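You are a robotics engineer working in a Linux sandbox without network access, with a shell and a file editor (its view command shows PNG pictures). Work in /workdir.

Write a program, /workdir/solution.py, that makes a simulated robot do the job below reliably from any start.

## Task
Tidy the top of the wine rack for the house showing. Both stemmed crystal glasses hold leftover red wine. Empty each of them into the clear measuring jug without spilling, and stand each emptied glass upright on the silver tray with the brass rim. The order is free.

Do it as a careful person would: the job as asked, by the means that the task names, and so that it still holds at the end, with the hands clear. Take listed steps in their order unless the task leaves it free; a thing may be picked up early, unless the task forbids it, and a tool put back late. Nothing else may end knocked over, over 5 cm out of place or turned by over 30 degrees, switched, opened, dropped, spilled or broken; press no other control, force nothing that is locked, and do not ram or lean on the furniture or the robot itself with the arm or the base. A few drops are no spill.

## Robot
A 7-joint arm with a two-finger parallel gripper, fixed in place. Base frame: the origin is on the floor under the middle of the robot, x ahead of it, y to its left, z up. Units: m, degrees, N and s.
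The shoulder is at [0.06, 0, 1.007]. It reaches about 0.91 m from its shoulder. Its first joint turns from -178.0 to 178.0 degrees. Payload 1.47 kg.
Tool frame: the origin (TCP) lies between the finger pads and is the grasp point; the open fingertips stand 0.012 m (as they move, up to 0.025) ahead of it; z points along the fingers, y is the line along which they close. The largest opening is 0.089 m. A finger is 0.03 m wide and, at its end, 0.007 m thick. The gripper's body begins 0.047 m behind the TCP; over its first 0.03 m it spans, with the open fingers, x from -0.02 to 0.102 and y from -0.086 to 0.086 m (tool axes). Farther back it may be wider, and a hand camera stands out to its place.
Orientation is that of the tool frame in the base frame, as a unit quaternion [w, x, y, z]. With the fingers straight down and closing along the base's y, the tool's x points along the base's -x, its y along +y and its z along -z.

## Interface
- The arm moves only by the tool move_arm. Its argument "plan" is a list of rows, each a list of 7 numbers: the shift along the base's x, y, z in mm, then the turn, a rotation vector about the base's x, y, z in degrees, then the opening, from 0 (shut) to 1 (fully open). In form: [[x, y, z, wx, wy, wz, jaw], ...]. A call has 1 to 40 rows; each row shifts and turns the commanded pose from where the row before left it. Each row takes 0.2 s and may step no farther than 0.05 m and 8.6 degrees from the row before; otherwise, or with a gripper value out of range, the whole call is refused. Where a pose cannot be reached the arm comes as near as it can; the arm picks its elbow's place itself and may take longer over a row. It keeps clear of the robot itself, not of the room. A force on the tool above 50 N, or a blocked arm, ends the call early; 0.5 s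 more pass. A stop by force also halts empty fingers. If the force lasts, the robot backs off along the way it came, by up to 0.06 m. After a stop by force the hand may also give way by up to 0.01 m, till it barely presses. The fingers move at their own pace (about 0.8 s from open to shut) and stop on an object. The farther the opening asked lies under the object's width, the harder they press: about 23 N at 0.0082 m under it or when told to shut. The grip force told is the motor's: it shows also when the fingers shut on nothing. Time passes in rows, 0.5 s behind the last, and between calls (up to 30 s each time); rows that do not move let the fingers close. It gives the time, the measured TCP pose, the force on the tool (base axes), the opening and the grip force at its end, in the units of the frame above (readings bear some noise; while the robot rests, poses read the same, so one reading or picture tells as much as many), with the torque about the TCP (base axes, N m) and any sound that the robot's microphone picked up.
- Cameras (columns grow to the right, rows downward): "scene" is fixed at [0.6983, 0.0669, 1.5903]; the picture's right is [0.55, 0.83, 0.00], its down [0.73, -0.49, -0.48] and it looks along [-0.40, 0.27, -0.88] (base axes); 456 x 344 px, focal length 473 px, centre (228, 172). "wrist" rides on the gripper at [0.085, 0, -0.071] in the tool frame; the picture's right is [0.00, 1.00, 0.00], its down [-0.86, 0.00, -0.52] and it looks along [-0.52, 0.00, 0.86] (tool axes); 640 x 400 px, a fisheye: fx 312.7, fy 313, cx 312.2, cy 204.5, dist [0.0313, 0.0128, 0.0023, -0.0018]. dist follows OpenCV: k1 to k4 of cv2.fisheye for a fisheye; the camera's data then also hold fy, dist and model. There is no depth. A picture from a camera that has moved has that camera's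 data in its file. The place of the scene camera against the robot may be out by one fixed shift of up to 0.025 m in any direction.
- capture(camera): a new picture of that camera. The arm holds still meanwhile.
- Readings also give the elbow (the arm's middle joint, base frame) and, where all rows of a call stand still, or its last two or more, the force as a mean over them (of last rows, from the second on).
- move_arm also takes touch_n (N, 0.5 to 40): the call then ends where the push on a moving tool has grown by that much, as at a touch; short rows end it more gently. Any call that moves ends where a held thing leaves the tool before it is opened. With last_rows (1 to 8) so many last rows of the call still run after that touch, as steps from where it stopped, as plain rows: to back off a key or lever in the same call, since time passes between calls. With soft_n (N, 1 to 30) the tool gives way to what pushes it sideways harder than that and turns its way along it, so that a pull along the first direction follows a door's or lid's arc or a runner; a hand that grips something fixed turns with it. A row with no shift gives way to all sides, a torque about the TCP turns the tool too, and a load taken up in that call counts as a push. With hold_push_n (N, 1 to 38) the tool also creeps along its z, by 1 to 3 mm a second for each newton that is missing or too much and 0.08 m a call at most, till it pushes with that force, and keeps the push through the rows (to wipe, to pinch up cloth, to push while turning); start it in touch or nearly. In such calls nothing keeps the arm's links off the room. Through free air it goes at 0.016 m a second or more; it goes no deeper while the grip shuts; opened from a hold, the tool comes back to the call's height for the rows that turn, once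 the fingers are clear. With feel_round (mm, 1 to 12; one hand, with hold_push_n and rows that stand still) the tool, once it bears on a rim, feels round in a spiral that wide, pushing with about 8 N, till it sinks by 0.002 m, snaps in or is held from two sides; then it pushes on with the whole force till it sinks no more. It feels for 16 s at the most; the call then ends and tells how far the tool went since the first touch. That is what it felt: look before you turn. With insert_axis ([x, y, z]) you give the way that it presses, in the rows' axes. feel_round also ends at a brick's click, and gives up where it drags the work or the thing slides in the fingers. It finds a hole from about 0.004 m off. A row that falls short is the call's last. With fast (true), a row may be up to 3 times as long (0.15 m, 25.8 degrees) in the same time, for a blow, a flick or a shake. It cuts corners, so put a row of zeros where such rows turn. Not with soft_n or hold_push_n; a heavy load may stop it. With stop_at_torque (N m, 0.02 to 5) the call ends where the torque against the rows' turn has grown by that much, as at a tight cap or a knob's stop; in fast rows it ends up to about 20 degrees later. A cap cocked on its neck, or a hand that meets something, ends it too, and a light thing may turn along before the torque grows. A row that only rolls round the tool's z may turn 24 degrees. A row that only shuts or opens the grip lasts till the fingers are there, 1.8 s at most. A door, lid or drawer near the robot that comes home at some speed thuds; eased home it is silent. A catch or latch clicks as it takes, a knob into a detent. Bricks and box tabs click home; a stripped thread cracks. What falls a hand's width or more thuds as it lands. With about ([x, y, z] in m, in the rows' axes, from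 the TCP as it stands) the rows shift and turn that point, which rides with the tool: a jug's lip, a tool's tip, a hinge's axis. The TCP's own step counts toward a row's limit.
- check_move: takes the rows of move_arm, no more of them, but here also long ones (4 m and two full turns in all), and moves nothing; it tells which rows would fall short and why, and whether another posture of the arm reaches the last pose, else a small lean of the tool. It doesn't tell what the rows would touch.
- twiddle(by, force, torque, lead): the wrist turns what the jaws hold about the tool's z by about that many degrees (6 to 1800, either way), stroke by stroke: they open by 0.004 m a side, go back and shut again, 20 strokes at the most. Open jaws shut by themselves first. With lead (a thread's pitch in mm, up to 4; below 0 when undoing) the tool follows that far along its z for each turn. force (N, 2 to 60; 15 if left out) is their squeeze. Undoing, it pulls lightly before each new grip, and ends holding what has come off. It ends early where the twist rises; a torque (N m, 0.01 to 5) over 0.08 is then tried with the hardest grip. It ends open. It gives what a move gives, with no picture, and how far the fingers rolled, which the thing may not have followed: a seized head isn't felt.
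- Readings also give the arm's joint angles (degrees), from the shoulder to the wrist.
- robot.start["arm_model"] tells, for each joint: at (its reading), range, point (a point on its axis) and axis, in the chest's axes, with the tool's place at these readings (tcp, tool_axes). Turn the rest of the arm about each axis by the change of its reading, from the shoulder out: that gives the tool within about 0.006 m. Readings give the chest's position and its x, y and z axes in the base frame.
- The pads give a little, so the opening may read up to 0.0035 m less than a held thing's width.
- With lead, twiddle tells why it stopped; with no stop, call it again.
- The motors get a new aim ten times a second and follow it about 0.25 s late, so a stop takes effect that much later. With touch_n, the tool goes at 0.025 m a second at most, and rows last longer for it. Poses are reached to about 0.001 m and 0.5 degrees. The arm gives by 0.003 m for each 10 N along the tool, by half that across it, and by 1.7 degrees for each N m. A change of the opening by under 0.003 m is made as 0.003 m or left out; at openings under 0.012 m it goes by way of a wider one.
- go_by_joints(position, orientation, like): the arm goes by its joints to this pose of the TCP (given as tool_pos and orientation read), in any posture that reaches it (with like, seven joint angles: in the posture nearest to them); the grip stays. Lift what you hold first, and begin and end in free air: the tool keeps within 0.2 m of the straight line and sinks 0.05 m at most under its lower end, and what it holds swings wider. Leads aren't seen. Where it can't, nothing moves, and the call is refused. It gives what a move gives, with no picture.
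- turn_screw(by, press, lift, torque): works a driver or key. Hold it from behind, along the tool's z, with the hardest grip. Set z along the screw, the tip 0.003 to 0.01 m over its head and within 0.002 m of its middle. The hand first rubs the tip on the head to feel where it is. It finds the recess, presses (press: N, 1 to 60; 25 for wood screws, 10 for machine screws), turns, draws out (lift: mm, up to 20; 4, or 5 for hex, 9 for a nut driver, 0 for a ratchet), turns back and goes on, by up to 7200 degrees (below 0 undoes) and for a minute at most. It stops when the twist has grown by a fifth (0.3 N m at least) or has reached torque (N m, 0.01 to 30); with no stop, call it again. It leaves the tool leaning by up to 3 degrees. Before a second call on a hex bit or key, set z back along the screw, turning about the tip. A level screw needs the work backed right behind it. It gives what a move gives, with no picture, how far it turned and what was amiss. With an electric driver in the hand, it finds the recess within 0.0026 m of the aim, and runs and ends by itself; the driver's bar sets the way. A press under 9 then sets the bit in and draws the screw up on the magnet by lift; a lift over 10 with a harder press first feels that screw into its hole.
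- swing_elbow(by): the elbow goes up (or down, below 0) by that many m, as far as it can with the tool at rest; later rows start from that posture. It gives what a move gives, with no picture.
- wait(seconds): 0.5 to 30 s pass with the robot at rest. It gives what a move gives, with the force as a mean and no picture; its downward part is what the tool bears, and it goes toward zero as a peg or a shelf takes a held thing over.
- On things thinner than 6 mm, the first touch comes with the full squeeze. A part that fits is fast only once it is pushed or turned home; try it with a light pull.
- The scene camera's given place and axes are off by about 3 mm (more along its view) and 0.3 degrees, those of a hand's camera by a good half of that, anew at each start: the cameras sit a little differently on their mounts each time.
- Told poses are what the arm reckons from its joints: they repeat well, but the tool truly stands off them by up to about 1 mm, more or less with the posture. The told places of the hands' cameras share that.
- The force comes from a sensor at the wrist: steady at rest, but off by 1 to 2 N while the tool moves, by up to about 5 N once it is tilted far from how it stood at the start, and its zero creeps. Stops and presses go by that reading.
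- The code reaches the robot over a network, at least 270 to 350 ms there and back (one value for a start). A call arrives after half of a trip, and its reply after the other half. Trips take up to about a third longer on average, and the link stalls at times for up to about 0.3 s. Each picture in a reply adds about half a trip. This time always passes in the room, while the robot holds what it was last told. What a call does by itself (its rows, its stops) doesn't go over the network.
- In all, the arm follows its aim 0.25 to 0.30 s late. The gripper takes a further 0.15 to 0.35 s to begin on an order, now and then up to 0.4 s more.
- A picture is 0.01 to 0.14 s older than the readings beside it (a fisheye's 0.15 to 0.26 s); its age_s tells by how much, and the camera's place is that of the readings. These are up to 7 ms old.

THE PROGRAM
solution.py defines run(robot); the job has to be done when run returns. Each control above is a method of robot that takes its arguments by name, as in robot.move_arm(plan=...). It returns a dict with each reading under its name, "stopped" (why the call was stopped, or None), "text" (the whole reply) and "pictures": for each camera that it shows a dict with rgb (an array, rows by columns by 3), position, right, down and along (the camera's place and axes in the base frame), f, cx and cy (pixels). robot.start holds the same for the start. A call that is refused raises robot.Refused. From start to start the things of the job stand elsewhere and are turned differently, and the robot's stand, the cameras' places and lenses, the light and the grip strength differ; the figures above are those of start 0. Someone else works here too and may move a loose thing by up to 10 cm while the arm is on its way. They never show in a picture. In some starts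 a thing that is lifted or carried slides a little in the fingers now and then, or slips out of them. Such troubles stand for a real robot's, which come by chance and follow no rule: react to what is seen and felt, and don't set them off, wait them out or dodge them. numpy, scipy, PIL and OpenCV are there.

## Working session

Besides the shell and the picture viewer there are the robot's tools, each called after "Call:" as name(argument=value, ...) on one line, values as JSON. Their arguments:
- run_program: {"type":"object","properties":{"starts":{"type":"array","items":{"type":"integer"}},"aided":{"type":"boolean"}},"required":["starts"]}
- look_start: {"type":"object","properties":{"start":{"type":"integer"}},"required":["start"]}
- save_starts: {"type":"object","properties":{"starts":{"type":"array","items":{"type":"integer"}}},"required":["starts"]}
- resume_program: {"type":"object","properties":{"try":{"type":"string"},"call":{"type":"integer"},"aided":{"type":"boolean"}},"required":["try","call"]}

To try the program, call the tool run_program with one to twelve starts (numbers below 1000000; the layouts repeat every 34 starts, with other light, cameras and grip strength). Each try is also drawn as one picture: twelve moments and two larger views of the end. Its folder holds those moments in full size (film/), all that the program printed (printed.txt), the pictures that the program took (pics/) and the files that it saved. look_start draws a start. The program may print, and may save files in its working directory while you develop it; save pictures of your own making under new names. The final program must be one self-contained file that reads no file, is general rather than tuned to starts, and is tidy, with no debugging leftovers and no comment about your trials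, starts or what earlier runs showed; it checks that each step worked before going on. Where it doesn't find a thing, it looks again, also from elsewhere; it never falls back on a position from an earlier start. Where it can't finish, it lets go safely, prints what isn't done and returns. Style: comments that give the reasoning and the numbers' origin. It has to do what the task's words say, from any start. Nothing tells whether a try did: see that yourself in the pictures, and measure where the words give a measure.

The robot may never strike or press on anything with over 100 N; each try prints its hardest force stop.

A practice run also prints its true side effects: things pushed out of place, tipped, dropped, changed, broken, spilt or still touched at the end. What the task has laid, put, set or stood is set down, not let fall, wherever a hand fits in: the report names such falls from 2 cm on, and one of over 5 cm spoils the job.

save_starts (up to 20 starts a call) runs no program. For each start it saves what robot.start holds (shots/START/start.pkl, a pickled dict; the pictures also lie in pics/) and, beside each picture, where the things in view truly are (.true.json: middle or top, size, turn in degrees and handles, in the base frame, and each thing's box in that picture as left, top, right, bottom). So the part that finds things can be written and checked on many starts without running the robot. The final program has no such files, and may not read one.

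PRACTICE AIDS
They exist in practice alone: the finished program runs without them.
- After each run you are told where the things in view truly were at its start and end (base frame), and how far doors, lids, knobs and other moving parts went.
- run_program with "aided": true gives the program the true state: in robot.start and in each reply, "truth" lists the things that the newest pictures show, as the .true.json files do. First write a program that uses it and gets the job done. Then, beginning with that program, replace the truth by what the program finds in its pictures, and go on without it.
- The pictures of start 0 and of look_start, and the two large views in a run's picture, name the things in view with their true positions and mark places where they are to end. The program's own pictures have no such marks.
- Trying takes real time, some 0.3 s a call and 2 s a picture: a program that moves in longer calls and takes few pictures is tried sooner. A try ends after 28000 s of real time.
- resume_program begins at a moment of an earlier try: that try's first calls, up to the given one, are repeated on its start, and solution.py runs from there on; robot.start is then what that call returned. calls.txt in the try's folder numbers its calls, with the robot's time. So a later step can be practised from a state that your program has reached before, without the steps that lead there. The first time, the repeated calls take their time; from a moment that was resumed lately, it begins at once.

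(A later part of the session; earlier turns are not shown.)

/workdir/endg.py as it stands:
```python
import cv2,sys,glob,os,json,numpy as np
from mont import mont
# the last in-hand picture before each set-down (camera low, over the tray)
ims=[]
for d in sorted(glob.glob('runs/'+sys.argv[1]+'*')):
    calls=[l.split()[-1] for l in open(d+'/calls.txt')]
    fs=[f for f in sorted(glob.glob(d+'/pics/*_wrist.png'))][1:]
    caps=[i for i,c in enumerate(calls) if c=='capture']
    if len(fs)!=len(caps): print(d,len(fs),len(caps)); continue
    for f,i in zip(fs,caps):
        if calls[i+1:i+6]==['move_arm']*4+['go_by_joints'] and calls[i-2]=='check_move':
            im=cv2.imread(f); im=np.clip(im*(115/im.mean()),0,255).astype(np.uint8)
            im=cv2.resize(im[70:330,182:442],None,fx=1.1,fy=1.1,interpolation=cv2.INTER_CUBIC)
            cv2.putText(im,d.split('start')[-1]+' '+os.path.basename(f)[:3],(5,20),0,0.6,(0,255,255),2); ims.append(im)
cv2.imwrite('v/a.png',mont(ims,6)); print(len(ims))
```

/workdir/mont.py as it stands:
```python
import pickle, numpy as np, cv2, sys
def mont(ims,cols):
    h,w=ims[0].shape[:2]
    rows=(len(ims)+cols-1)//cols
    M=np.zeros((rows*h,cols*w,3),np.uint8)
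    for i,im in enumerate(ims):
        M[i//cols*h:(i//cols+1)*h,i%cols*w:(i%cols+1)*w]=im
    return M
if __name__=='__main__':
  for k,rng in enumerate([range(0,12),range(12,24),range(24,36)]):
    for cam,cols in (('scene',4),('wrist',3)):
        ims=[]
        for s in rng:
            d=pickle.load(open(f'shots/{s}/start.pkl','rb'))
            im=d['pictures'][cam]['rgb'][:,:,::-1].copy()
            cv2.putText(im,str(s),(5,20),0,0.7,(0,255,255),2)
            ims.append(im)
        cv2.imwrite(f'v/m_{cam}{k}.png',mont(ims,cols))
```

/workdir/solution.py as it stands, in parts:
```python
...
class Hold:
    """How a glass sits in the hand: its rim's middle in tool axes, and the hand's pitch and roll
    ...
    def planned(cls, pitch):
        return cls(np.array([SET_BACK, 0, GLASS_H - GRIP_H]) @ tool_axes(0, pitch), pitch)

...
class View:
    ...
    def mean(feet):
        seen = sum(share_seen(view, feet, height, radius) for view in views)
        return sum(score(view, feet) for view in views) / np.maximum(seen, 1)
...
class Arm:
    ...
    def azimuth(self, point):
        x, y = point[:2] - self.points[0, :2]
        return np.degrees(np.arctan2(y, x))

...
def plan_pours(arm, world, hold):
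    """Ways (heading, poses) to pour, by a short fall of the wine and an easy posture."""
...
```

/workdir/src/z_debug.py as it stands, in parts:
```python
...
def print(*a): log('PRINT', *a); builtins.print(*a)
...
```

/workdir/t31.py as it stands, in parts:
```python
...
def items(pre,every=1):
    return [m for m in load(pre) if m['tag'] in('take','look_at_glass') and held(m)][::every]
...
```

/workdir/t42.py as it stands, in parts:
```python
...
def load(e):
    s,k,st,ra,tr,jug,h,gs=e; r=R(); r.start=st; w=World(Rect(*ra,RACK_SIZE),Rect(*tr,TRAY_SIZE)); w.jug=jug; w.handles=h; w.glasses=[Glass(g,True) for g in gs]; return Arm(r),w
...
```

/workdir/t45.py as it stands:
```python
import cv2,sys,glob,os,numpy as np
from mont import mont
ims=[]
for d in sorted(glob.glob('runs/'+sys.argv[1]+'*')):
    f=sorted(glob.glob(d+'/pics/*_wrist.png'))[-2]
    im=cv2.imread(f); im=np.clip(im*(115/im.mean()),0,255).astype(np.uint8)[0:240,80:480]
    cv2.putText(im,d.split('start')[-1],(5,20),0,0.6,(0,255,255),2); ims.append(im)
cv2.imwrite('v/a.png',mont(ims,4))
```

Call:
run_program(starts=[2001,2004,2007,2010,2013,2016,2019,2022,2025,2028,2031,2034], aided=false)

```text
start 2001: the program ran to its end; ended at 170 s after 60 calls; force stops 0; side effects: none; picture: runs/027_start2001/film.png
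truly, at the start (base frame, m): crystal wine glass middle [0.59, 0.204, 0.804], turned 66.0 degrees; measuring jug middle [0.682, 0.365, 0.807], turned -140.0 degrees; brass-rimmed tray top [0.402, 0.525, 0.74], turned 135.0 degrees; crystal wine glass middle [0.503, 0.329, 0.804], turned 152.0 degrees
truly, at the end (base frame, m): crystal wine glass middle [0.315, 0.527, 0.808], turned 124.0 degrees; measuring jug middle [0.682, 0.365, 0.807], turned -140.0 degrees; brass-rimmed tray top [0.402, 0.525, 0.74], turned 135.0 degrees; crystal wine glass middle [0.437, 0.561, 0.808], turned 177.0 degrees
Both glasses are empty and stand on the tray.

start 2004: the program ran to its end; ended at 168 s after 60 calls; force stops 0; side effects: none; picture: runs/027_start2004/film.png
truly, at the start (base frame, m): crystal wine glass middle [0.537, 0.156, 0.804], turned 135.0 degrees; measuring jug middle [0.65, 0.305, 0.807], turned -135.0 degrees; brass-rimmed tray top [0.416, 0.439, 0.74], turned 135.0 degrees; crystal wine glass middle [0.518, 0.243, 0.804], turned 152.0 degrees
truly, at the end (base frame, m): crystal wine glass middle [0.329, 0.447, 0.808], turned 168.0 degrees; measuring jug middle [0.65, 0.305, 0.807], turned -135.0 degrees; brass-rimmed tray top [0.416, 0.439, 0.74], turned 135.0 degrees; crystal wine glass middle [0.42, 0.356, 0.808], turned -156.0 degrees; brass-rimmed tray middle [0.416, 0.439, 0.75], turned 135.0 degrees
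Both glasses are empty and stand on the tray.

start 2007: the program ran to its end; ended at 170 s after 60 calls; force stops 0; side effects: none; picture: runs/027_start2007/film.png
truly, at the start (base frame, m): crystal wine glass middle [0.516, 0.153, 0.804], turned 135.0 degrees; measuring jug middle [0.57, 0.314, 0.807], turned -135.0 degrees; brass-rimmed tray top [0.337, 0.448, 0.74], turned 135.0 degrees; crystal wine glass middle [0.438, 0.252, 0.804], turned 152.0 degrees
truly, at the end (base frame, m): crystal wine glass middle [0.252, 0.454, 0.808], turned 176.0 degrees; measuring jug middle [0.57, 0.314, 0.807], turned -135.0 degrees; brass-rimmed tray top [0.337, 0.448, 0.74], turned 135.0 degrees; crystal wine glass middle [0.339, 0.365, 0.808], turned -144.0 degrees
Both glasses are empty and stand on the tray.

start 2010: the program ran to its end; ended at 173 s after 60 calls; force stops 0; side effects: none; picture: runs/027_start2010/film.png
truly, at the start (base frame, m): crystal wine glass middle [0.564, 0.129, 0.804], turned 135.0 degrees; measuring jug middle [0.678, 0.277, 0.807], turned -135.0 degrees; brass-rimmed tray top [0.444, 0.412, 0.74], turned 135.0 degrees; crystal wine glass middle [0.545, 0.216, 0.804], turned 152.0 degrees
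truly, at the end (base frame, m): crystal wine glass middle [0.36, 0.417, 0.808], turned 161.0 degrees; measuring jug middle [0.678, 0.277, 0.807], turned -135.0 degrees; brass-rimmed tray top [0.444, 0.412, 0.74], turned 135.0 degrees; crystal wine glass middle [0.451, 0.332, 0.808], turned -162.0 degrees; brass-rimmed tray middle [0.444, 0.412, 0.75], turned 135.0 degrees
Both glasses are empty and stand on the tray.

start 2013: the program ran to its end; ended at 171 s after 60 calls; force stops 0; side effects: none; picture: runs/027_start2013/film.png
truly, at the start (base frame, m): crystal wine glass middle [0.53, 0.234, 0.804], turned 135.0 degrees; measuring jug middle [0.627, 0.414, 0.807], turned 17.0 degrees; brass-rimmed tray top [0.374, 0.548, 0.74], turned -44.0 degrees; crystal wine glass middle [0.48, 0.327, 0.804], turned -29.0 degrees
truly, at the end (base frame, m): crystal wine glass middle [0.295, 0.554, 0.808], turned 176.0 degrees; measuring jug middle [0.627, 0.414, 0.807], turned 17.0 degrees; brass-rimmed tray top [0.374, 0.548, 0.74], turned -44.0 degrees; crystal wine glass middle [0.379, 0.469, 0.808], turned -11.0 degrees
Both glasses are empty and stand on the tray.

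start 2016: the program ran to its end; ended at 171 s after 60 calls; force stops 0; side effects: none; picture: runs/027_start2016/film.png
truly, at the start (base frame, m): crystal wine glass middle [0.566, 0.22, 0.804], turned -32.0 degrees; measuring jug middle [0.647, 0.349, 0.807], turned -71.0 degrees; brass-rimmed tray top [0.404, 0.489, 0.74], turned 135.0 degrees; crystal wine glass middle [0.449, 0.233, 0.804], turned -130.0 degrees
truly, at the end (base frame, m): crystal wine glass middle [0.323, 0.498, 0.808], turned 4.0 degrees; measuring jug middle [0.647, 0.349, 0.807], turned -71.0 degrees; brass-rimmed tray top [0.404, 0.489, 0.74], turned 135.0 degrees; crystal wine glass middle [0.409, 0.41, 0.808], turned -120.0 degrees
Both glasses are empty and stand on the tray.

start 2019: the program ran to its end; ended at 171 s after 60 calls; force stops 0; side effects: none; picture: runs/027_start2019/film.png
truly, at the start (base frame, m): crystal wine glass middle [0.525, 0.164, 0.804], turned 62.0 degrees; measuring jug middle [0.62, 0.292, 0.807], turned -116.0 degrees; brass-rimmed tray top [0.335, 0.45, 0.74], turned 135.0 degrees; crystal wine glass middle [0.436, 0.254, 0.804], turned 152.0 degrees
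truly, at the end (base frame, m): crystal wine glass middle [0.252, 0.45, 0.808], turned 120.0 degrees; measuring jug middle [0.62, 0.292, 0.807], turned -116.0 degrees; crystal wine glass middle [0.375, 0.404, 0.808], turned 155.0 degrees
Both glasses are empty and stand on the tray.

start 2022: the program ran to its end; ended at 177 s after 60 calls; force stops 0; side effects: none; picture: runs/027_start2022/film.png
truly, at the start (base frame, m): crystal wine glass middle [0.527, 0.146, 0.804], turned 44.0 degrees; measuring jug middle [0.612, 0.298, 0.807], turned -30.0 degrees; brass-rimmed tray top [0.33, 0.455, 0.74], turned 135.0 degrees; crystal wine glass middle [0.431, 0.26, 0.804], turned 152.0 degrees
truly, at the end (base frame, m): crystal wine glass middle [0.249, 0.454, 0.808], turned 104.0 degrees; measuring jug middle [0.612, 0.298, 0.807], turned -30.0 degrees; brass-rimmed tray top [0.33, 0.455, 0.74], turned 135.0 degrees; crystal wine glass middle [0.336, 0.37, 0.808], turned 155.0 degrees
Both glasses are empty and stand on the tray.

start 2025: the program ran to its end; ended at 167 s after 60 calls; force stops 0; side effects: none; picture: runs/027_start2025/film.png
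truly, at the start (base frame, m): crystal wine glass middle [0.491, 0.132, 0.804], turned 135.0 degrees; measuring jug middle [0.604, 0.28, 0.807], turned -135.0 degrees; brass-rimmed tray top [0.371, 0.414, 0.74], turned 135.0 degrees; crystal wine glass middle [0.472, 0.218, 0.804], turned 152.0 degrees
truly, at the end (base frame, m): crystal wine glass middle [0.364, 0.497, 0.808], turned 137.0 degrees; measuring jug middle [0.604, 0.28, 0.807], turned -135.0 degrees; brass-rimmed tray top [0.371, 0.414, 0.74], turned 135.0 degrees; crystal wine glass middle [0.324, 0.375, 0.808], turned -132.0 degrees; brass-rimmed tray middle [0.371, 0.414, 0.75], turned 135.0 degrees
Both glasses are empty and stand on the tray.

start 2028: the program ran to its end; ended at 165 s after 60 calls; force stops 0; side effects: none; picture: runs/027_start2028/film.png
truly, at the start (base frame, m): crystal wine glass middle [0.568, 0.221, 0.804], turned -134.0 degrees; measuring jug middle [0.661, 0.379, 0.807], turned -135.0 degrees; brass-rimmed tray top [0.428, 0.513, 0.74], turned 135.0 degrees; crystal wine glass middle [0.529, 0.317, 0.804], turned 152.0 degrees
truly, at the end (base frame, m): crystal wine glass middle [0.347, 0.514, 0.808], turned -112.0 degrees; measuring jug middle [0.661, 0.379, 0.807], turned -135.0 degrees; brass-rimmed tray top [0.428, 0.513, 0.74], turned 135.0 degrees; crystal wine glass middle [0.432, 0.432, 0.808], turned -178.0 degrees
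Both glasses are empty and stand on the tray.

start 2031: the program ran to its end; ended at 171 s after 60 calls; force stops 0; side effects: none; picture: runs/027_start2031/film.png
truly, at the start (base frame, m): crystal wine glass middle [0.598, 0.183, 0.804], turned 107.0 degrees; measuring jug middle [0.673, 0.32, 0.807], turned -135.0 degrees; brass-rimmed tray top [0.44, 0.454, 0.74], turned 135.0 degrees; crystal wine glass middle [0.541, 0.258, 0.804], turned 152.0 degrees
truly, at the end (base frame, m): crystal wine glass middle [0.355, 0.457, 0.808], turned 130.0 degrees; measuring jug middle [0.673, 0.32, 0.807], turned -135.0 degrees; brass-rimmed tray top [0.44, 0.454, 0.74], turned 135.0 degrees; crystal wine glass middle [0.445, 0.37, 0.808], turned -166.0 degrees
Both glasses are empty and stand on the tray.

start 2034: the program ran to its end; ended at 173 s after 60 calls; force stops 0; side effects: none; picture: runs/027_start2034/film.png
truly, at the start (base frame, m): crystal wine glass middle [0.597, 0.174, 0.804], turned -175.0 degrees; measuring jug middle [0.669, 0.316, 0.807], turned -135.0 degrees; brass-rimmed tray top [0.436, 0.45, 0.74], turned 135.0 degrees; crystal wine glass middle [0.537, 0.254, 0.804], turned 152.0 degrees
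truly, at the end (base frame, m): crystal wine glass middle [0.351, 0.452, 0.808], turned -146.0 degrees; measuring jug middle [0.669, 0.316, 0.807], turned -135.0 degrees; brass-rimmed tray top [0.436, 0.45, 0.74], turned 135.0 degrees; crystal wine glass middle [0.438, 0.366, 0.808], turned -164.0 degrees
Both glasses are empty and stand on the tray.
```

```bash
cd /workdir && cp solution.py final_v2.py && python3 endg.py 027 && cat > t48.py <<'EOF'
from t42 import *
C=Counter()
for e in pickle.load(open('v/worlds.pkl','rb'))[::3]:
    arm,w=load(e); w.glasses=w.glasses[:1]
    C[(e[1]<10,round(plan_pours(arm,w,Hold.planned(25))[0][0]-arm.azimuth(w.jug)))]+=1
print(sorted(C.items()))
EOF
timeout 400 python3 t48.py
```

```text
24
[((False, 20), 9), ((False, 30), 26), ((False, 40), 39), ((False, 50), 1), ((True, 20), 6), ((True, 30), 22), ((True, 40), 28), ((True, 50), 4), ((True, 60), 1)]
```

View /workdir/v/a.png

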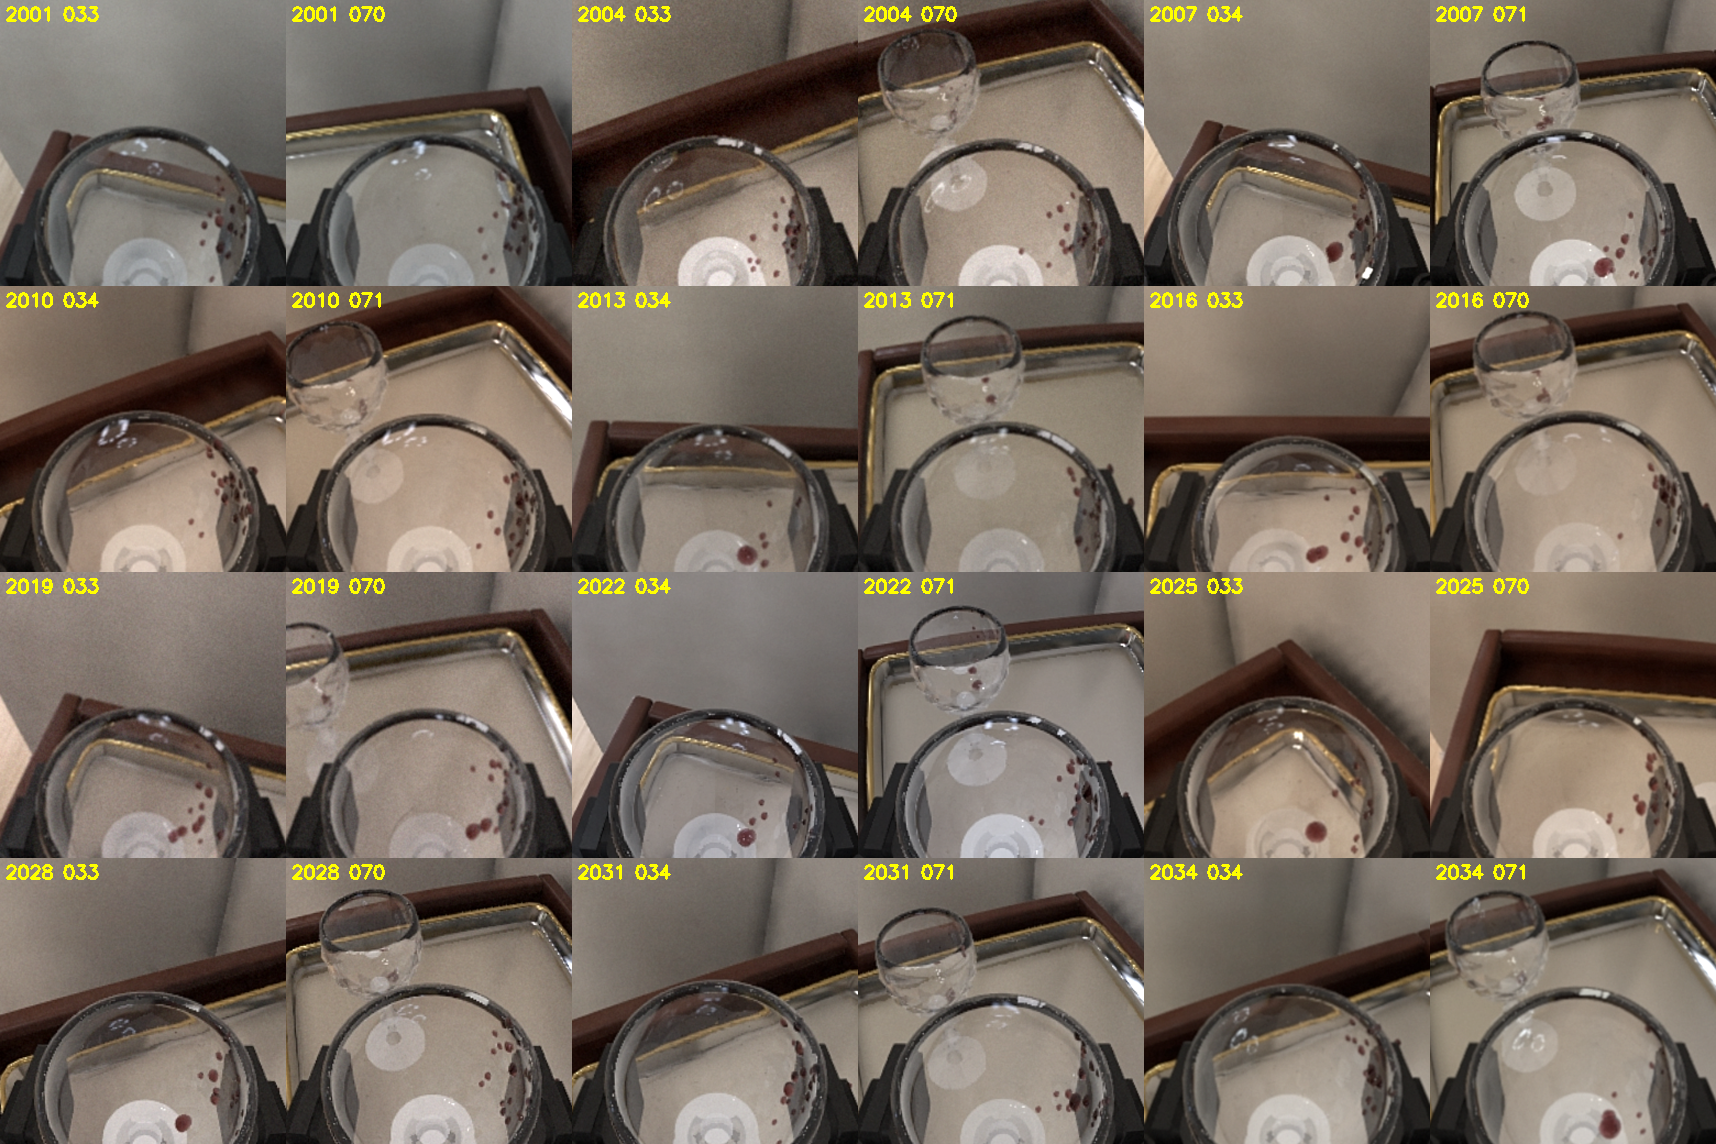

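Call:
run_program(starts=[51000,51002,51003,51005,51006,51008,51009,51011,51012,51014,51015,51017], aided=false)

```text
start 51000: the program ran to its end; ended at 170 s after 60 calls; force stops 0; side effects: none; picture: runs/028_start51000/film.png
truly, at the start (base frame, m): crystal wine glass middle [0.461, 0.232, 0.804], turned 135.0 degrees; measuring jug middle [0.581, 0.373, 0.807], turned -47.0 degrees; brass-rimmed tray top [0.341, 0.515, 0.74], turned 135.0 degrees; crystal wine glass middle [0.442, 0.319, 0.804], turned 152.0 degrees
truly, at the end (base frame, m): crystal wine glass middle [0.257, 0.533, 0.808], turned 118.0 degrees; measuring jug middle [0.581, 0.373, 0.807], turned -47.0 degrees; brass-rimmed tray top [0.341, 0.515, 0.74], turned 135.0 degrees; crystal wine glass middle [0.345, 0.442, 0.808], turned 176.0 degrees
Both glasses are empty and stand on the tray.

start 51002: the program ran to its end; ended at 171 s after 60 calls; force stops 0; side effects: none; picture: runs/028_start51002/film.png
truly, at the start (base frame, m): crystal wine glass middle [0.47, 0.152, 0.804], turned 135.0 degrees; measuring jug middle [0.584, 0.301, 0.807], turned -135.0 degrees; brass-rimmed tray top [0.35, 0.435, 0.74], turned 135.0 degrees; crystal wine glass middle [0.451, 0.239, 0.804], turned 152.0 degrees
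truly, at the end (base frame, m): crystal wine glass middle [0.268, 0.443, 0.808], turned -175.0 degrees; measuring jug middle [0.584, 0.301, 0.807], turned -135.0 degrees; brass-rimmed tray top [0.35, 0.435, 0.74], turned 135.0 degrees; crystal wine glass middle [0.349, 0.356, 0.808], turned -149.0 degrees; brass-rimmed tray middle [0.35, 0.435, 0.75], turned 135.0 degrees
Both glasses are empty and stand on the tray.

start 51003: the program ran to its end; ended at 167 s after 60 calls; force stops 0; side effects: none; picture: runs/028_start51003/film.png
truly, at the start (base frame, m): crystal wine glass middle [0.57, 0.194, 0.804], turned 135.0 degrees; measuring jug middle [0.683, 0.343, 0.807], turned -135.0 degrees; brass-rimmed tray top [0.441, 0.499, 0.74], turned -46.0 degrees; crystal wine glass middle [0.551, 0.281, 0.804], turned 152.0 degrees
truly, at the end (base frame, m): crystal wine glass middle [0.351, 0.5, 0.808], turned 166.0 degrees; measuring jug middle [0.683, 0.343, 0.807], turned -135.0 degrees; brass-rimmed tray top [0.441, 0.499, 0.74], turned -46.0 degrees; crystal wine glass middle [0.437, 0.415, 0.808], turned -142.0 degrees
Both glasses are empty and stand on the tray.

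start 51005: the program ran to its end; ended at 172 s after 60 calls; force stops 0; side effects: none; picture: runs/028_start51005/film.png
truly, at the start (base frame, m): crystal wine glass middle [0.53, 0.093, 0.804], turned 135.0 degrees; measuring jug middle [0.667, 0.248, 0.807], turned -145.0 degrees; brass-rimmed tray top [0.409, 0.375, 0.74], turned 135.0 degrees; crystal wine glass middle [0.511, 0.18, 0.804], turned 152.0 degrees
truly, at the end (base frame, m): crystal wine glass middle [0.365, 0.416, 0.808], turned 144.0 degrees; measuring jug middle [0.667, 0.248, 0.807], turned -145.0 degrees; brass-rimmed tray top [0.409, 0.375, 0.74], turned 135.0 degrees; crystal wine glass middle [0.414, 0.293, 0.808], turned 161.0 degrees; brass-rimmed tray middle [0.409, 0.375, 0.75], turned 135.0 degrees
Both glasses are empty and stand on the tray.

start 51006: the program ran to its end; ended at 164 s after 60 calls; force stops 0; side effects: none; picture: runs/028_start51006/film.png
truly, at the start (base frame, m): crystal wine glass middle [0.497, 0.125, 0.804], turned 135.0 degrees; measuring jug middle [0.611, 0.274, 0.807], turned -135.0 degrees; brass-rimmed tray top [0.377, 0.408, 0.74], turned 135.0 degrees; crystal wine glass middle [0.478, 0.212, 0.804], turned 152.0 degrees
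truly, at the end (base frame, m): crystal wine glass middle [0.373, 0.49, 0.808], turned 131.0 degrees; measuring jug middle [0.611, 0.274, 0.807], turned -135.0 degrees; brass-rimmed tray top [0.377, 0.408, 0.74], turned 135.0 degrees; crystal wine glass middle [0.337, 0.367, 0.808], turned -132.0 degrees; brass-rimmed tray middle [0.377, 0.408, 0.75], turned 135.0 degrees
Both glasses are empty and stand on the tray.

start 51008: the program ran to its end; ended at 168 s after 60 calls; force stops 0; side effects: none; picture: runs/028_start51008/film.png
truly, at the start (base frame, m): crystal wine glass middle [0.567, 0.126, 0.804], turned 135.0 degrees; measuring jug middle [0.681, 0.275, 0.807], turned -135.0 degrees; brass-rimmed tray top [0.447, 0.409, 0.74], turned 135.0 degrees; crystal wine glass middle [0.548, 0.213, 0.804], turned 152.0 degrees
truly, at the end (base frame, m): crystal wine glass middle [0.361, 0.415, 0.808], turned 160.0 degrees; measuring jug middle [0.681, 0.275, 0.807], turned -135.0 degrees; brass-rimmed tray top [0.447, 0.409, 0.74], turned 135.0 degrees; crystal wine glass middle [0.448, 0.33, 0.808], turned -161.0 degrees; brass-rimmed tray middle [0.447, 0.409, 0.75], turned 135.0 degrees
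Both glasses are empty and stand on the tray.

start 51009: the program ran to its end; ended at 170 s after 60 calls; force stops 0; side effects: none; picture: runs/028_start51009/film.png
truly, at the start (base frame, m): crystal wine glass middle [0.568, 0.196, 0.804], turned 135.0 degrees; measuring jug middle [0.672, 0.361, 0.807], turned -65.0 degrees; brass-rimmed tray top [0.422, 0.523, 0.74], turned 130.0 degrees; crystal wine glass middle [0.549, 0.283, 0.804], turned 152.0 degrees
truly, at the end (base frame, m): crystal wine glass middle [0.336, 0.531, 0.808], turned 179.0 degrees; measuring jug middle [0.672, 0.361, 0.807], turned -65.0 degrees; brass-rimmed tray top [0.422, 0.523, 0.74], turned 130.0 degrees; crystal wine glass middle [0.41, 0.439, 0.808], turned 172.0 degrees
Both glasses are empty and stand on the tray.

start 51011: the program ran to its end; ended at 172 s after 60 calls; force stops 0; side effects: none; picture: runs/028_start51011/film.png
truly, at the start (base frame, m): crystal wine glass middle [0.499, 0.194, 0.804], turned 135.0 degrees; measuring jug middle [0.612, 0.343, 0.807], turned -135.0 degrees; brass-rimmed tray top [0.378, 0.477, 0.74], turned 135.0 degrees; crystal wine glass middle [0.479, 0.281, 0.804], turned 152.0 degrees
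truly, at the end (base frame, m): crystal wine glass middle [0.297, 0.48, 0.808], turned 145.0 degrees; measuring jug middle [0.612, 0.343, 0.807], turned -135.0 degrees; brass-rimmed tray top [0.378, 0.477, 0.74], turned 135.0 degrees; crystal wine glass middle [0.384, 0.399, 0.808], turned -150.0 degrees; brass-rimmed tray middle [0.378, 0.477, 0.75], turned 135.0 degrees
Both glasses are empty and stand on the tray.

start 51012: the program ran to its end; ended at 170 s after 60 calls; force stops 0; side effects: none; picture: runs/028_start51012/film.png
truly, at the start (base frame, m): crystal wine glass middle [0.523, 0.174, 0.804], turned 7.0 degrees; measuring jug middle [0.604, 0.292, 0.807], turned 130.0 degrees; brass-rimmed tray top [0.362, 0.447, 0.74], turned 135.0 degrees; crystal wine glass middle [0.463, 0.251, 0.804], turned 152.0 degrees
truly, at the end (base frame, m): crystal wine glass middle [0.274, 0.456, 0.808], turned 66.0 degrees; measuring jug middle [0.604, 0.292, 0.807], turned 130.0 degrees; brass-rimmed tray top [0.362, 0.447, 0.74], turned 135.0 degrees; crystal wine glass middle [0.36, 0.371, 0.808], turned 170.0 degrees
Both glasses are empty and stand on the tray.

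start 51014: the program ran to its end; ended at 172 s after 60 calls; force stops 0; side effects: none; picture: runs/028_start51014/film.png
truly, at the start (base frame, m): crystal wine glass middle [0.424, 0.191, 0.804], turned -65.0 degrees; measuring jug middle [0.528, 0.357, 0.807], turned -135.0 degrees; brass-rimmed tray top [0.294, 0.491, 0.74], turned 135.0 degrees; crystal wine glass middle [0.395, 0.295, 0.804], turned 152.0 degrees
truly, at the end (base frame, m): crystal wine glass middle [0.21, 0.492, 0.808], turned -21.0 degrees; measuring jug middle [0.528, 0.357, 0.807], turned -135.0 degrees; brass-rimmed tray top [0.294, 0.491, 0.74], turned 135.0 degrees; crystal wine glass middle [0.289, 0.42, 0.808], turned -154.0 degrees
Both glasses are empty and stand on the tray.

start 51015: the program ran to its end; ended at 172 s after 60 calls; force stops 0; side effects: none; picture: runs/028_start51015/film.png
truly, at the start (base frame, m): crystal wine glass middle [0.573, 0.119, 0.804], turned 135.0 degrees; measuring jug middle [0.687, 0.268, 0.807], turned -135.0 degrees; brass-rimmed tray top [0.453, 0.402, 0.74], turned 135.0 degrees; crystal wine glass middle [0.554, 0.206, 0.804], turned 152.0 degrees
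truly, at the end (base frame, m): crystal wine glass middle [0.452, 0.481, 0.808], turned 171.0 degrees; measuring jug middle [0.687, 0.268, 0.807], turned -135.0 degrees; brass-rimmed tray top [0.453, 0.402, 0.74], turned 135.0 degrees; crystal wine glass middle [0.413, 0.358, 0.808], turned -160.0 degrees; brass-rimmed tray middle [0.453, 0.402, 0.75], turned 135.0 degrees
Both glasses are empty and stand on the tray.

start 51017: the program ran to its end; ended at 178 s after 60 calls; force stops 0; side effects: none; picture: runs/028_start51017/film.png
truly, at the start (base frame, m): crystal wine glass middle [0.525, 0.216, 0.804], turned -26.0 degrees; measuring jug middle [0.576, 0.374, 0.807], turned 132.0 degrees; brass-rimmed tray top [0.334, 0.522, 0.74], turned 135.0 degrees; crystal wine glass middle [0.435, 0.326, 0.804], turned 152.0 degrees
truly, at the end (base frame, m): crystal wine glass middle [0.255, 0.522, 0.808], turned 34.0 degrees; measuring jug middle [0.576, 0.374, 0.807], turned 132.0 degrees; brass-rimmed tray top [0.334, 0.522, 0.74], turned 135.0 degrees; crystal wine glass middle [0.338, 0.442, 0.808], turned 179.0 degrees
Both glasses are empty and stand on the tray.
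```

Call:
run_program(starts=[680016,680018,680020,680021,680023,680024,680026,680027,680030,680007,680019,680029], aided=false)

```text
start 680016: the program ran to its end; ended at 170 s after 60 calls; force stops 0; side effects: none; picture: runs/029_start680016/film.png
truly, at the start (base frame, m): crystal wine glass middle [0.527, 0.146, 0.804], turned 44.0 degrees; measuring jug middle [0.612, 0.298, 0.807], turned -30.0 degrees; brass-rimmed tray top [0.33, 0.455, 0.74], turned 135.0 degrees; crystal wine glass middle [0.431, 0.26, 0.804], turned 152.0 degrees; brass-rimmed tray middle [0.33, 0.455, 0.75], turned 135.0 degrees
truly, at the end (base frame, m): crystal wine glass middle [0.251, 0.458, 0.808], turned 102.0 degrees; measuring jug middle [0.612, 0.298, 0.807], turned -30.0 degrees; brass-rimmed tray top [0.33, 0.455, 0.74], turned 135.0 degrees; crystal wine glass middle [0.329, 0.376, 0.808], turned 155.0 degrees
Both glasses are empty and stand on the tray.

start 680018: the program ran to its end; ended at 167 s after 60 calls; force stops 0; side effects: none; picture: runs/029_start680018/film.png
truly, at the start (base frame, m): crystal wine glass middle [0.544, 0.235, 0.804], turned -173.0 degrees; measuring jug middle [0.602, 0.39, 0.807], turned -135.0 degrees; brass-rimmed tray top [0.368, 0.524, 0.74], turned 135.0 degrees; crystal wine glass middle [0.47, 0.328, 0.804], turned 152.0 degrees
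truly, at the end (base frame, m): crystal wine glass middle [0.283, 0.531, 0.808], turned -116.0 degrees; measuring jug middle [0.602, 0.39, 0.807], turned -135.0 degrees; brass-rimmed tray top [0.368, 0.524, 0.74], turned 135.0 degrees; crystal wine glass middle [0.37, 0.447, 0.808], turned -172.0 degrees
Both glasses are empty and stand on the tray.

start 680020: the program ran to its end; ended at 168 s after 60 calls; force stops 0; side effects: none; picture: runs/029_start680020/film.png
truly, at the start (base frame, m): crystal wine glass middle [0.505, 0.188, 0.804], turned 135.0 degrees; measuring jug middle [0.618, 0.337, 0.807], turned -135.0 degrees; brass-rimmed tray top [0.385, 0.471, 0.74], turned 135.0 degrees; crystal wine glass middle [0.486, 0.275, 0.804], turned 152.0 degrees
truly, at the end (base frame, m): crystal wine glass middle [0.293, 0.477, 0.808], turned 146.0 degrees; measuring jug middle [0.618, 0.337, 0.807], turned -135.0 degrees; brass-rimmed tray top [0.385, 0.471, 0.74], turned 135.0 degrees; crystal wine glass middle [0.382, 0.394, 0.808], turned -156.0 degrees; brass-rimmed tray middle [0.385, 0.471, 0.75], turned 135.0 degrees
Both glasses are empty and stand on the tray.

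start 680021: the program ran to its end; ended at 171 s after 60 calls; force stops 0; side effects: none; picture: runs/029_start680021/film.png
truly, at the start (base frame, m): crystal wine glass middle [0.626, 0.241, 0.804], turned -163.0 degrees; measuring jug middle [0.675, 0.392, 0.807], turned -135.0 degrees; brass-rimmed tray top [0.441, 0.526, 0.74], turned 135.0 degrees; crystal wine glass middle [0.542, 0.33, 0.804], turned 152.0 degrees
truly, at the end (base frame, m): crystal wine glass middle [0.358, 0.522, 0.808], turned -126.0 degrees; measuring jug middle [0.675, 0.392, 0.807], turned -135.0 degrees; brass-rimmed tray top [0.441, 0.526, 0.74], turned 135.0 degrees; crystal wine glass middle [0.448, 0.442, 0.808], turned -161.0 degrees
Both glasses are empty and stand on the tray.

start 680023: the program ran to its end; ended at 212 s after 76 calls; force stops 0; side effects: none; picture: runs/029_start680023/film.png
truly, at the start (base frame, m): crystal wine glass middle [0.553, 0.168, 0.804], turned -105.0 degrees; measuring jug middle [0.639, 0.316, 0.807], turned -135.0 degrees; brass-rimmed tray top [0.405, 0.45, 0.74], turned 135.0 degrees; crystal wine glass middle [0.506, 0.255, 0.804], turned 152.0 degrees
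truly, at the end (base frame, m): crystal wine glass middle [0.323, 0.458, 0.808], turned -86.0 degrees; measuring jug middle [0.639, 0.316, 0.807], turned -135.0 degrees; brass-rimmed tray top [0.405, 0.45, 0.74], turned 135.0 degrees; crystal wine glass middle [0.413, 0.366, 0.808], turned 168.0 degrees; brass-rimmed tray middle [0.405, 0.45, 0.75], turned 135.0 degrees
Starting the step afresh: the glass has slid in the fingers
Both glasses are empty and stand on the tray.

start 680024: the program ran to its end; ended at 175 s after 60 calls; force stops 0; side effects: none; picture: runs/029_start680024/film.png
truly, at the start (base frame, m): crystal wine glass middle [0.494, 0.187, 0.804], turned -178.0 degrees; measuring jug middle [0.572, 0.348, 0.807], turned 127.0 degrees; brass-rimmed tray top [0.304, 0.481, 0.74], turned 135.0 degrees; crystal wine glass middle [0.405, 0.285, 0.804], turned 152.0 degrees
truly, at the end (base frame, m): crystal wine glass middle [0.22, 0.49, 0.808], turned -127.0 degrees; measuring jug middle [0.572, 0.348, 0.807], turned 127.0 degrees; brass-rimmed tray top [0.304, 0.481, 0.74], turned 135.0 degrees; crystal wine glass middle [0.301, 0.404, 0.808], turned 161.0 degrees
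Both glasses are empty and stand on the tray.

start 680026: the program ran to its end; ended at 172 s after 60 calls; force stops 0; side effects: none; picture: runs/029_start680026/film.png
truly, at the start (base frame, m): crystal wine glass middle [0.531, 0.244, 0.804], turned 56.0 degrees; measuring jug middle [0.641, 0.358, 0.807], turned -135.0 degrees; brass-rimmed tray top [0.371, 0.556, 0.74], turned 135.0 degrees; crystal wine glass middle [0.467, 0.322, 0.804], turned -45.0 degrees
truly, at the end (base frame, m): crystal wine glass middle [0.285, 0.574, 0.808], turned 80.0 degrees; measuring jug middle [0.641, 0.358, 0.807], turned -135.0 degrees; brass-rimmed tray top [0.371, 0.556, 0.74], turned 135.0 degrees; crystal wine glass middle [0.359, 0.482, 0.808], turned -29.0 degrees
Both glasses are empty and stand on the tray.

start 680027: the program ran to its end; ended at 212 s after 76 calls; force stops 0; side effects: none; picture: runs/029_start680027/film.png
truly, at the start (base frame, m): crystal wine glass middle [0.498, 0.202, 0.804], turned 147.0 degrees; measuring jug middle [0.599, 0.387, 0.807], turned -135.0 degrees; brass-rimmed tray top [0.366, 0.521, 0.74], turned 135.0 degrees; crystal wine glass middle [0.467, 0.325, 0.804], turned 152.0 degrees
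truly, at the end (base frame, m): crystal wine glass middle [0.282, 0.523, 0.808], turned -173.0 degrees; measuring jug middle [0.599, 0.387, 0.807], turned -135.0 degrees; brass-rimmed tray top [0.366, 0.521, 0.74], turned 135.0 degrees; crystal wine glass middle [0.365, 0.436, 0.808], turned -170.0 degrees
Starting the step afresh: the glass has slid in the fingers
Both glasses are empty and stand on the tray.

start 680030: the program ran to its end; ended at 237 s after 87 calls; force stops 0; side effects: none; picture: runs/029_start680030/film.png
truly, at the start (base frame, m): crystal wine glass middle [0.55, 0.159, 0.804], turned 137.0 degrees; measuring jug middle [0.645, 0.31, 0.807], turned -135.0 degrees; brass-rimmed tray top [0.412, 0.444, 0.74], turned 135.0 degrees; crystal wine glass middle [0.513, 0.248, 0.804], turned 152.0 degrees
truly, at the end (base frame, m): crystal wine glass middle [0.322, 0.451, 0.808], turned 166.0 degrees; measuring jug middle [0.645, 0.31, 0.807], turned -135.0 degrees; brass-rimmed tray top [0.412, 0.444, 0.74], turned 135.0 degrees; crystal wine glass middle [0.417, 0.367, 0.808], turned 178.0 degrees; brass-rimmed tray middle [0.412, 0.444, 0.75], turned 135.0 degrees
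Starting the step afresh: the glass has slid in the fingers
Both glasses are empty and stand on the tray.

start 680007: the program ran to its end; ended at 211 s after 76 calls; force stops 0; side effects: none; picture: runs/029_start680007/film.png
truly, at the start (base frame, m): crystal wine glass middle [0.53, 0.234, 0.804], turned 135.0 degrees; measuring jug middle [0.627, 0.414, 0.807], turned 17.0 degrees; brass-rimmed tray top [0.374, 0.548, 0.74], turned -44.0 degrees; crystal wine glass middle [0.48, 0.327, 0.804], turned -29.0 degrees
truly, at the end (base frame, m): crystal wine glass middle [0.293, 0.552, 0.808], turned 161.0 degrees; measuring jug middle [0.627, 0.414, 0.807], turned 17.0 degrees; brass-rimmed tray top [0.374, 0.548, 0.74], turned -44.0 degrees; crystal wine glass middle [0.378, 0.469, 0.808], turned -6.0 degrees
Starting the step afresh: the glass has slid in the fingers
Both glasses are empty and stand on the tray.

start 680019: the program ran to its end; ended at 170 s after 60 calls; force stops 0; side effects: none; picture: runs/029_start680019/film.png
truly, at the start (base frame, m): crystal wine glass middle [0.491, 0.132, 0.804], turned 135.0 degrees; measuring jug middle [0.604, 0.28, 0.807], turned -135.0 degrees; brass-rimmed tray top [0.371, 0.414, 0.74], turned 135.0 degrees; crystal wine glass middle [0.472, 0.218, 0.804], turned 152.0 degrees
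truly, at the end (base frame, m): crystal wine glass middle [0.286, 0.425, 0.808], turned -176.0 degrees; measuring jug middle [0.604, 0.28, 0.807], turned -135.0 degrees; brass-rimmed tray top [0.371, 0.414, 0.74], turned 135.0 degrees; crystal wine glass middle [0.374, 0.338, 0.808], turned -149.0 degrees; brass-rimmed tray middle [0.371, 0.414, 0.75], turned 135.0 degrees
Both glasses are empty and stand on the tray.

start 680029: the program ran to its end; ended at 212 s after 76 calls; force stops 0; side effects: none; picture: runs/029_start680029/film.png
truly, at the start (base frame, m): crystal wine glass middle [0.59, 0.204, 0.804], turned 66.0 degrees; measuring jug middle [0.682, 0.365, 0.807], turned -140.0 degrees; brass-rimmed tray top [0.402, 0.525, 0.74], turned 135.0 degrees; crystal wine glass middle [0.503, 0.329, 0.804], turned 152.0 degrees
truly, at the end (base frame, m): crystal wine glass middle [0.313, 0.531, 0.808], turned 94.0 degrees; measuring jug middle [0.682, 0.365, 0.807], turned -140.0 degrees; brass-rimmed tray top [0.402, 0.525, 0.74], turned 135.0 degrees; crystal wine glass middle [0.397, 0.445, 0.808], turned 173.0 degrees
Starting the step afresh: the glass has slid in the fingers
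Both glasses are empty and stand on the tray.
```

```bash
cd /workdir && cat > t49.py <<'EOF'
import cv2,glob,os,numpy as np
from mont import mont
ims=[]
for s in (680023,680027,680030,680007,680029):
    d=f'runs/029_start{s}'; calls=[l.split()[-1] for l in open(d+'/calls.txt')]
    fs=sorted(glob.glob(d+'/pics/*_wrist.png'))[1:]; caps=[i for i,c in enumerate(calls) if c=='capture']
    # rounds begin at a pair of go_by_joints; the one that was broken off is the odd one out
    starts=[i for i,c in enumerate(calls) if c=='go_by_joints'][::2]
    for a,b in zip(starts,starts[1:]):
        if b-a!=28:
            pics=[f for f,i in zip(fs,caps) if a<=i<b][3:]
            print(s,b-a,len(pics))
            for f in [pics[0],pics[-1]] if b-a<20 else [pics[0],pics[-3]]:
                im=cv2.imread(f); im=np.clip(im*(115/im.mean()),0,255).astype(np.uint8)[120:400,170:450].copy()
                cv2.putText(im,f'{s} '+os.path.basename(f)[:3],(5,20),0,0.6,(0,255,255),2); ims.append(im)
cv2.imwrite('v/b.png',mont(ims[::2]+ims[1::2],5))
EOF
python3 t49.py; python3 endg.py '02[89]'; python3 - <<'EOF'
import cv2
im=cv2.imread('/workdir/v/a.png'); cv2.imwrite('/workdir/v/c.png',cv2.resize(im,None,fx=0.6,fy=0.6,interpolation=cv2.INTER_AREA))
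EOF
python3 t45.py '02[789]' && python3 - <<'EOF'
import cv2
im=cv2.imread('/workdir/v/a.png'); cv2.imwrite('/workdir/v/a.png',cv2.resize(im,None,fx=0.8,fy=0.8,interpolation=cv2.INTER_AREA))
EOF
cmp solution.py final_v2.py && cmp solution.py runs/029_start680029/solution.py && echo same
```

```text
680023 16 2
680027 16 2
680030 27 6
680007 16 2
680029 16 2
49
same
```

View /workdir/v/b.png

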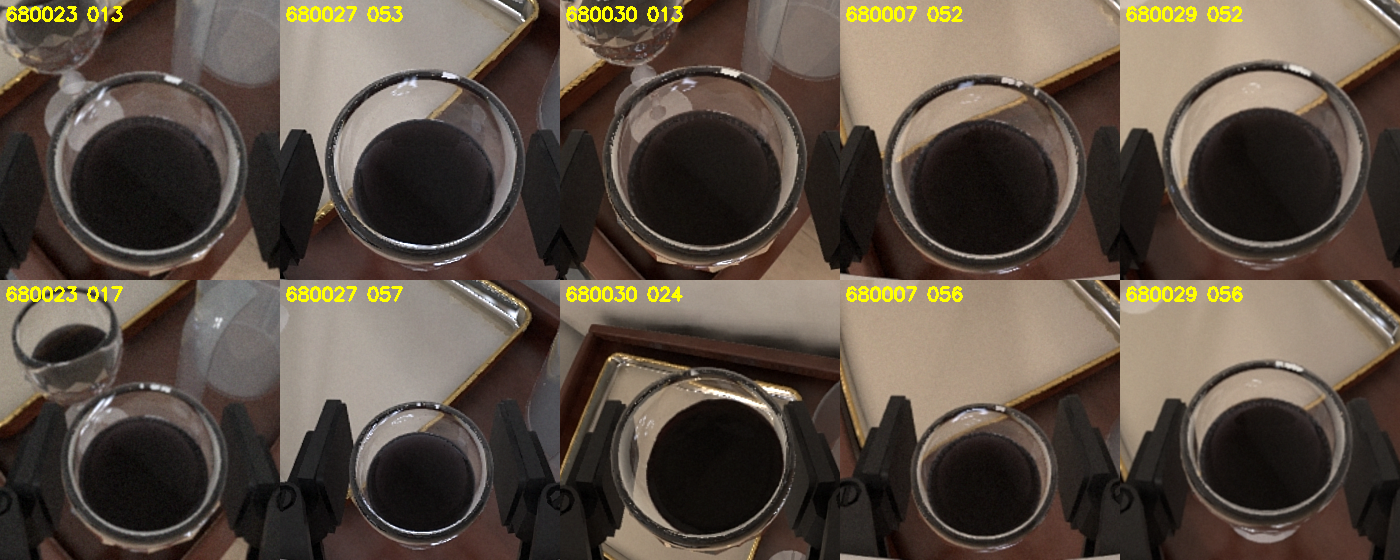

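View /workdir/v/a.png

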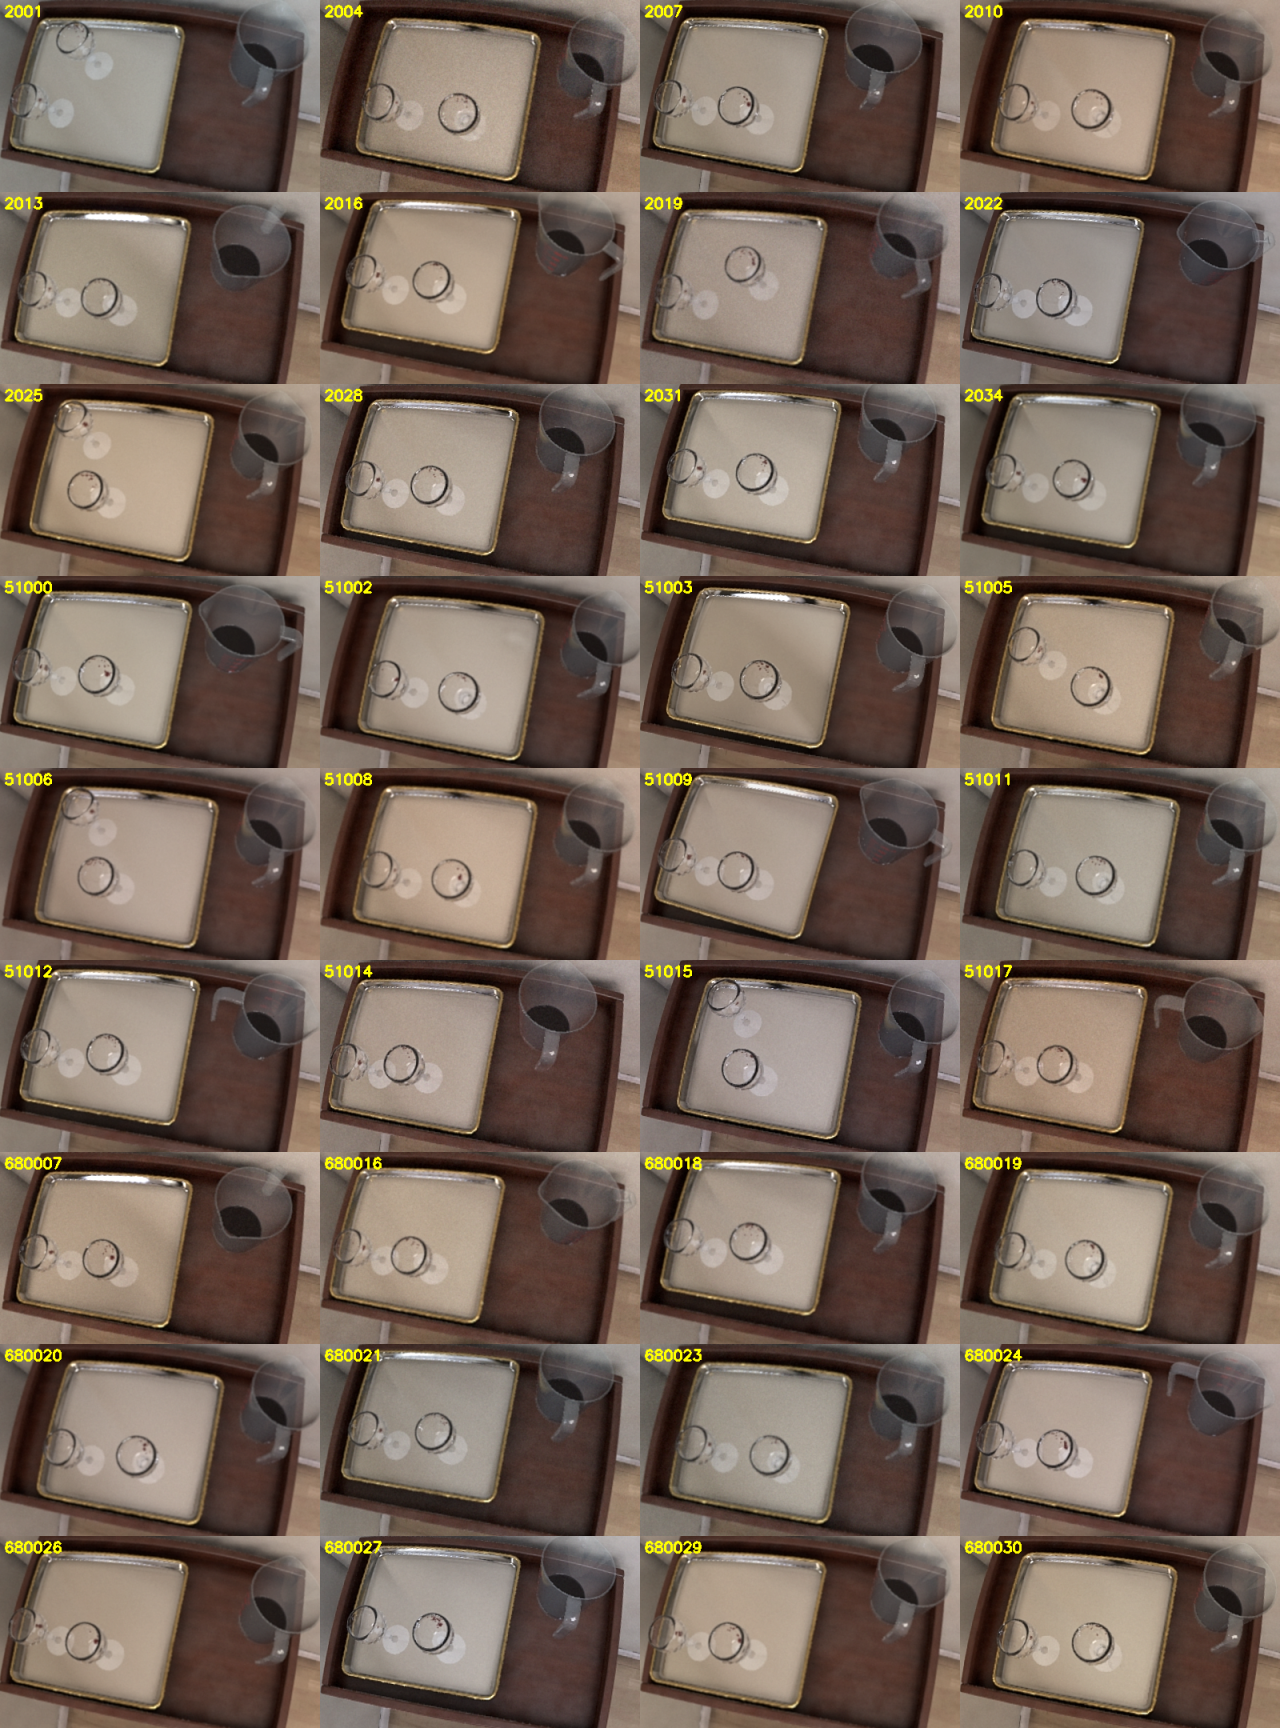

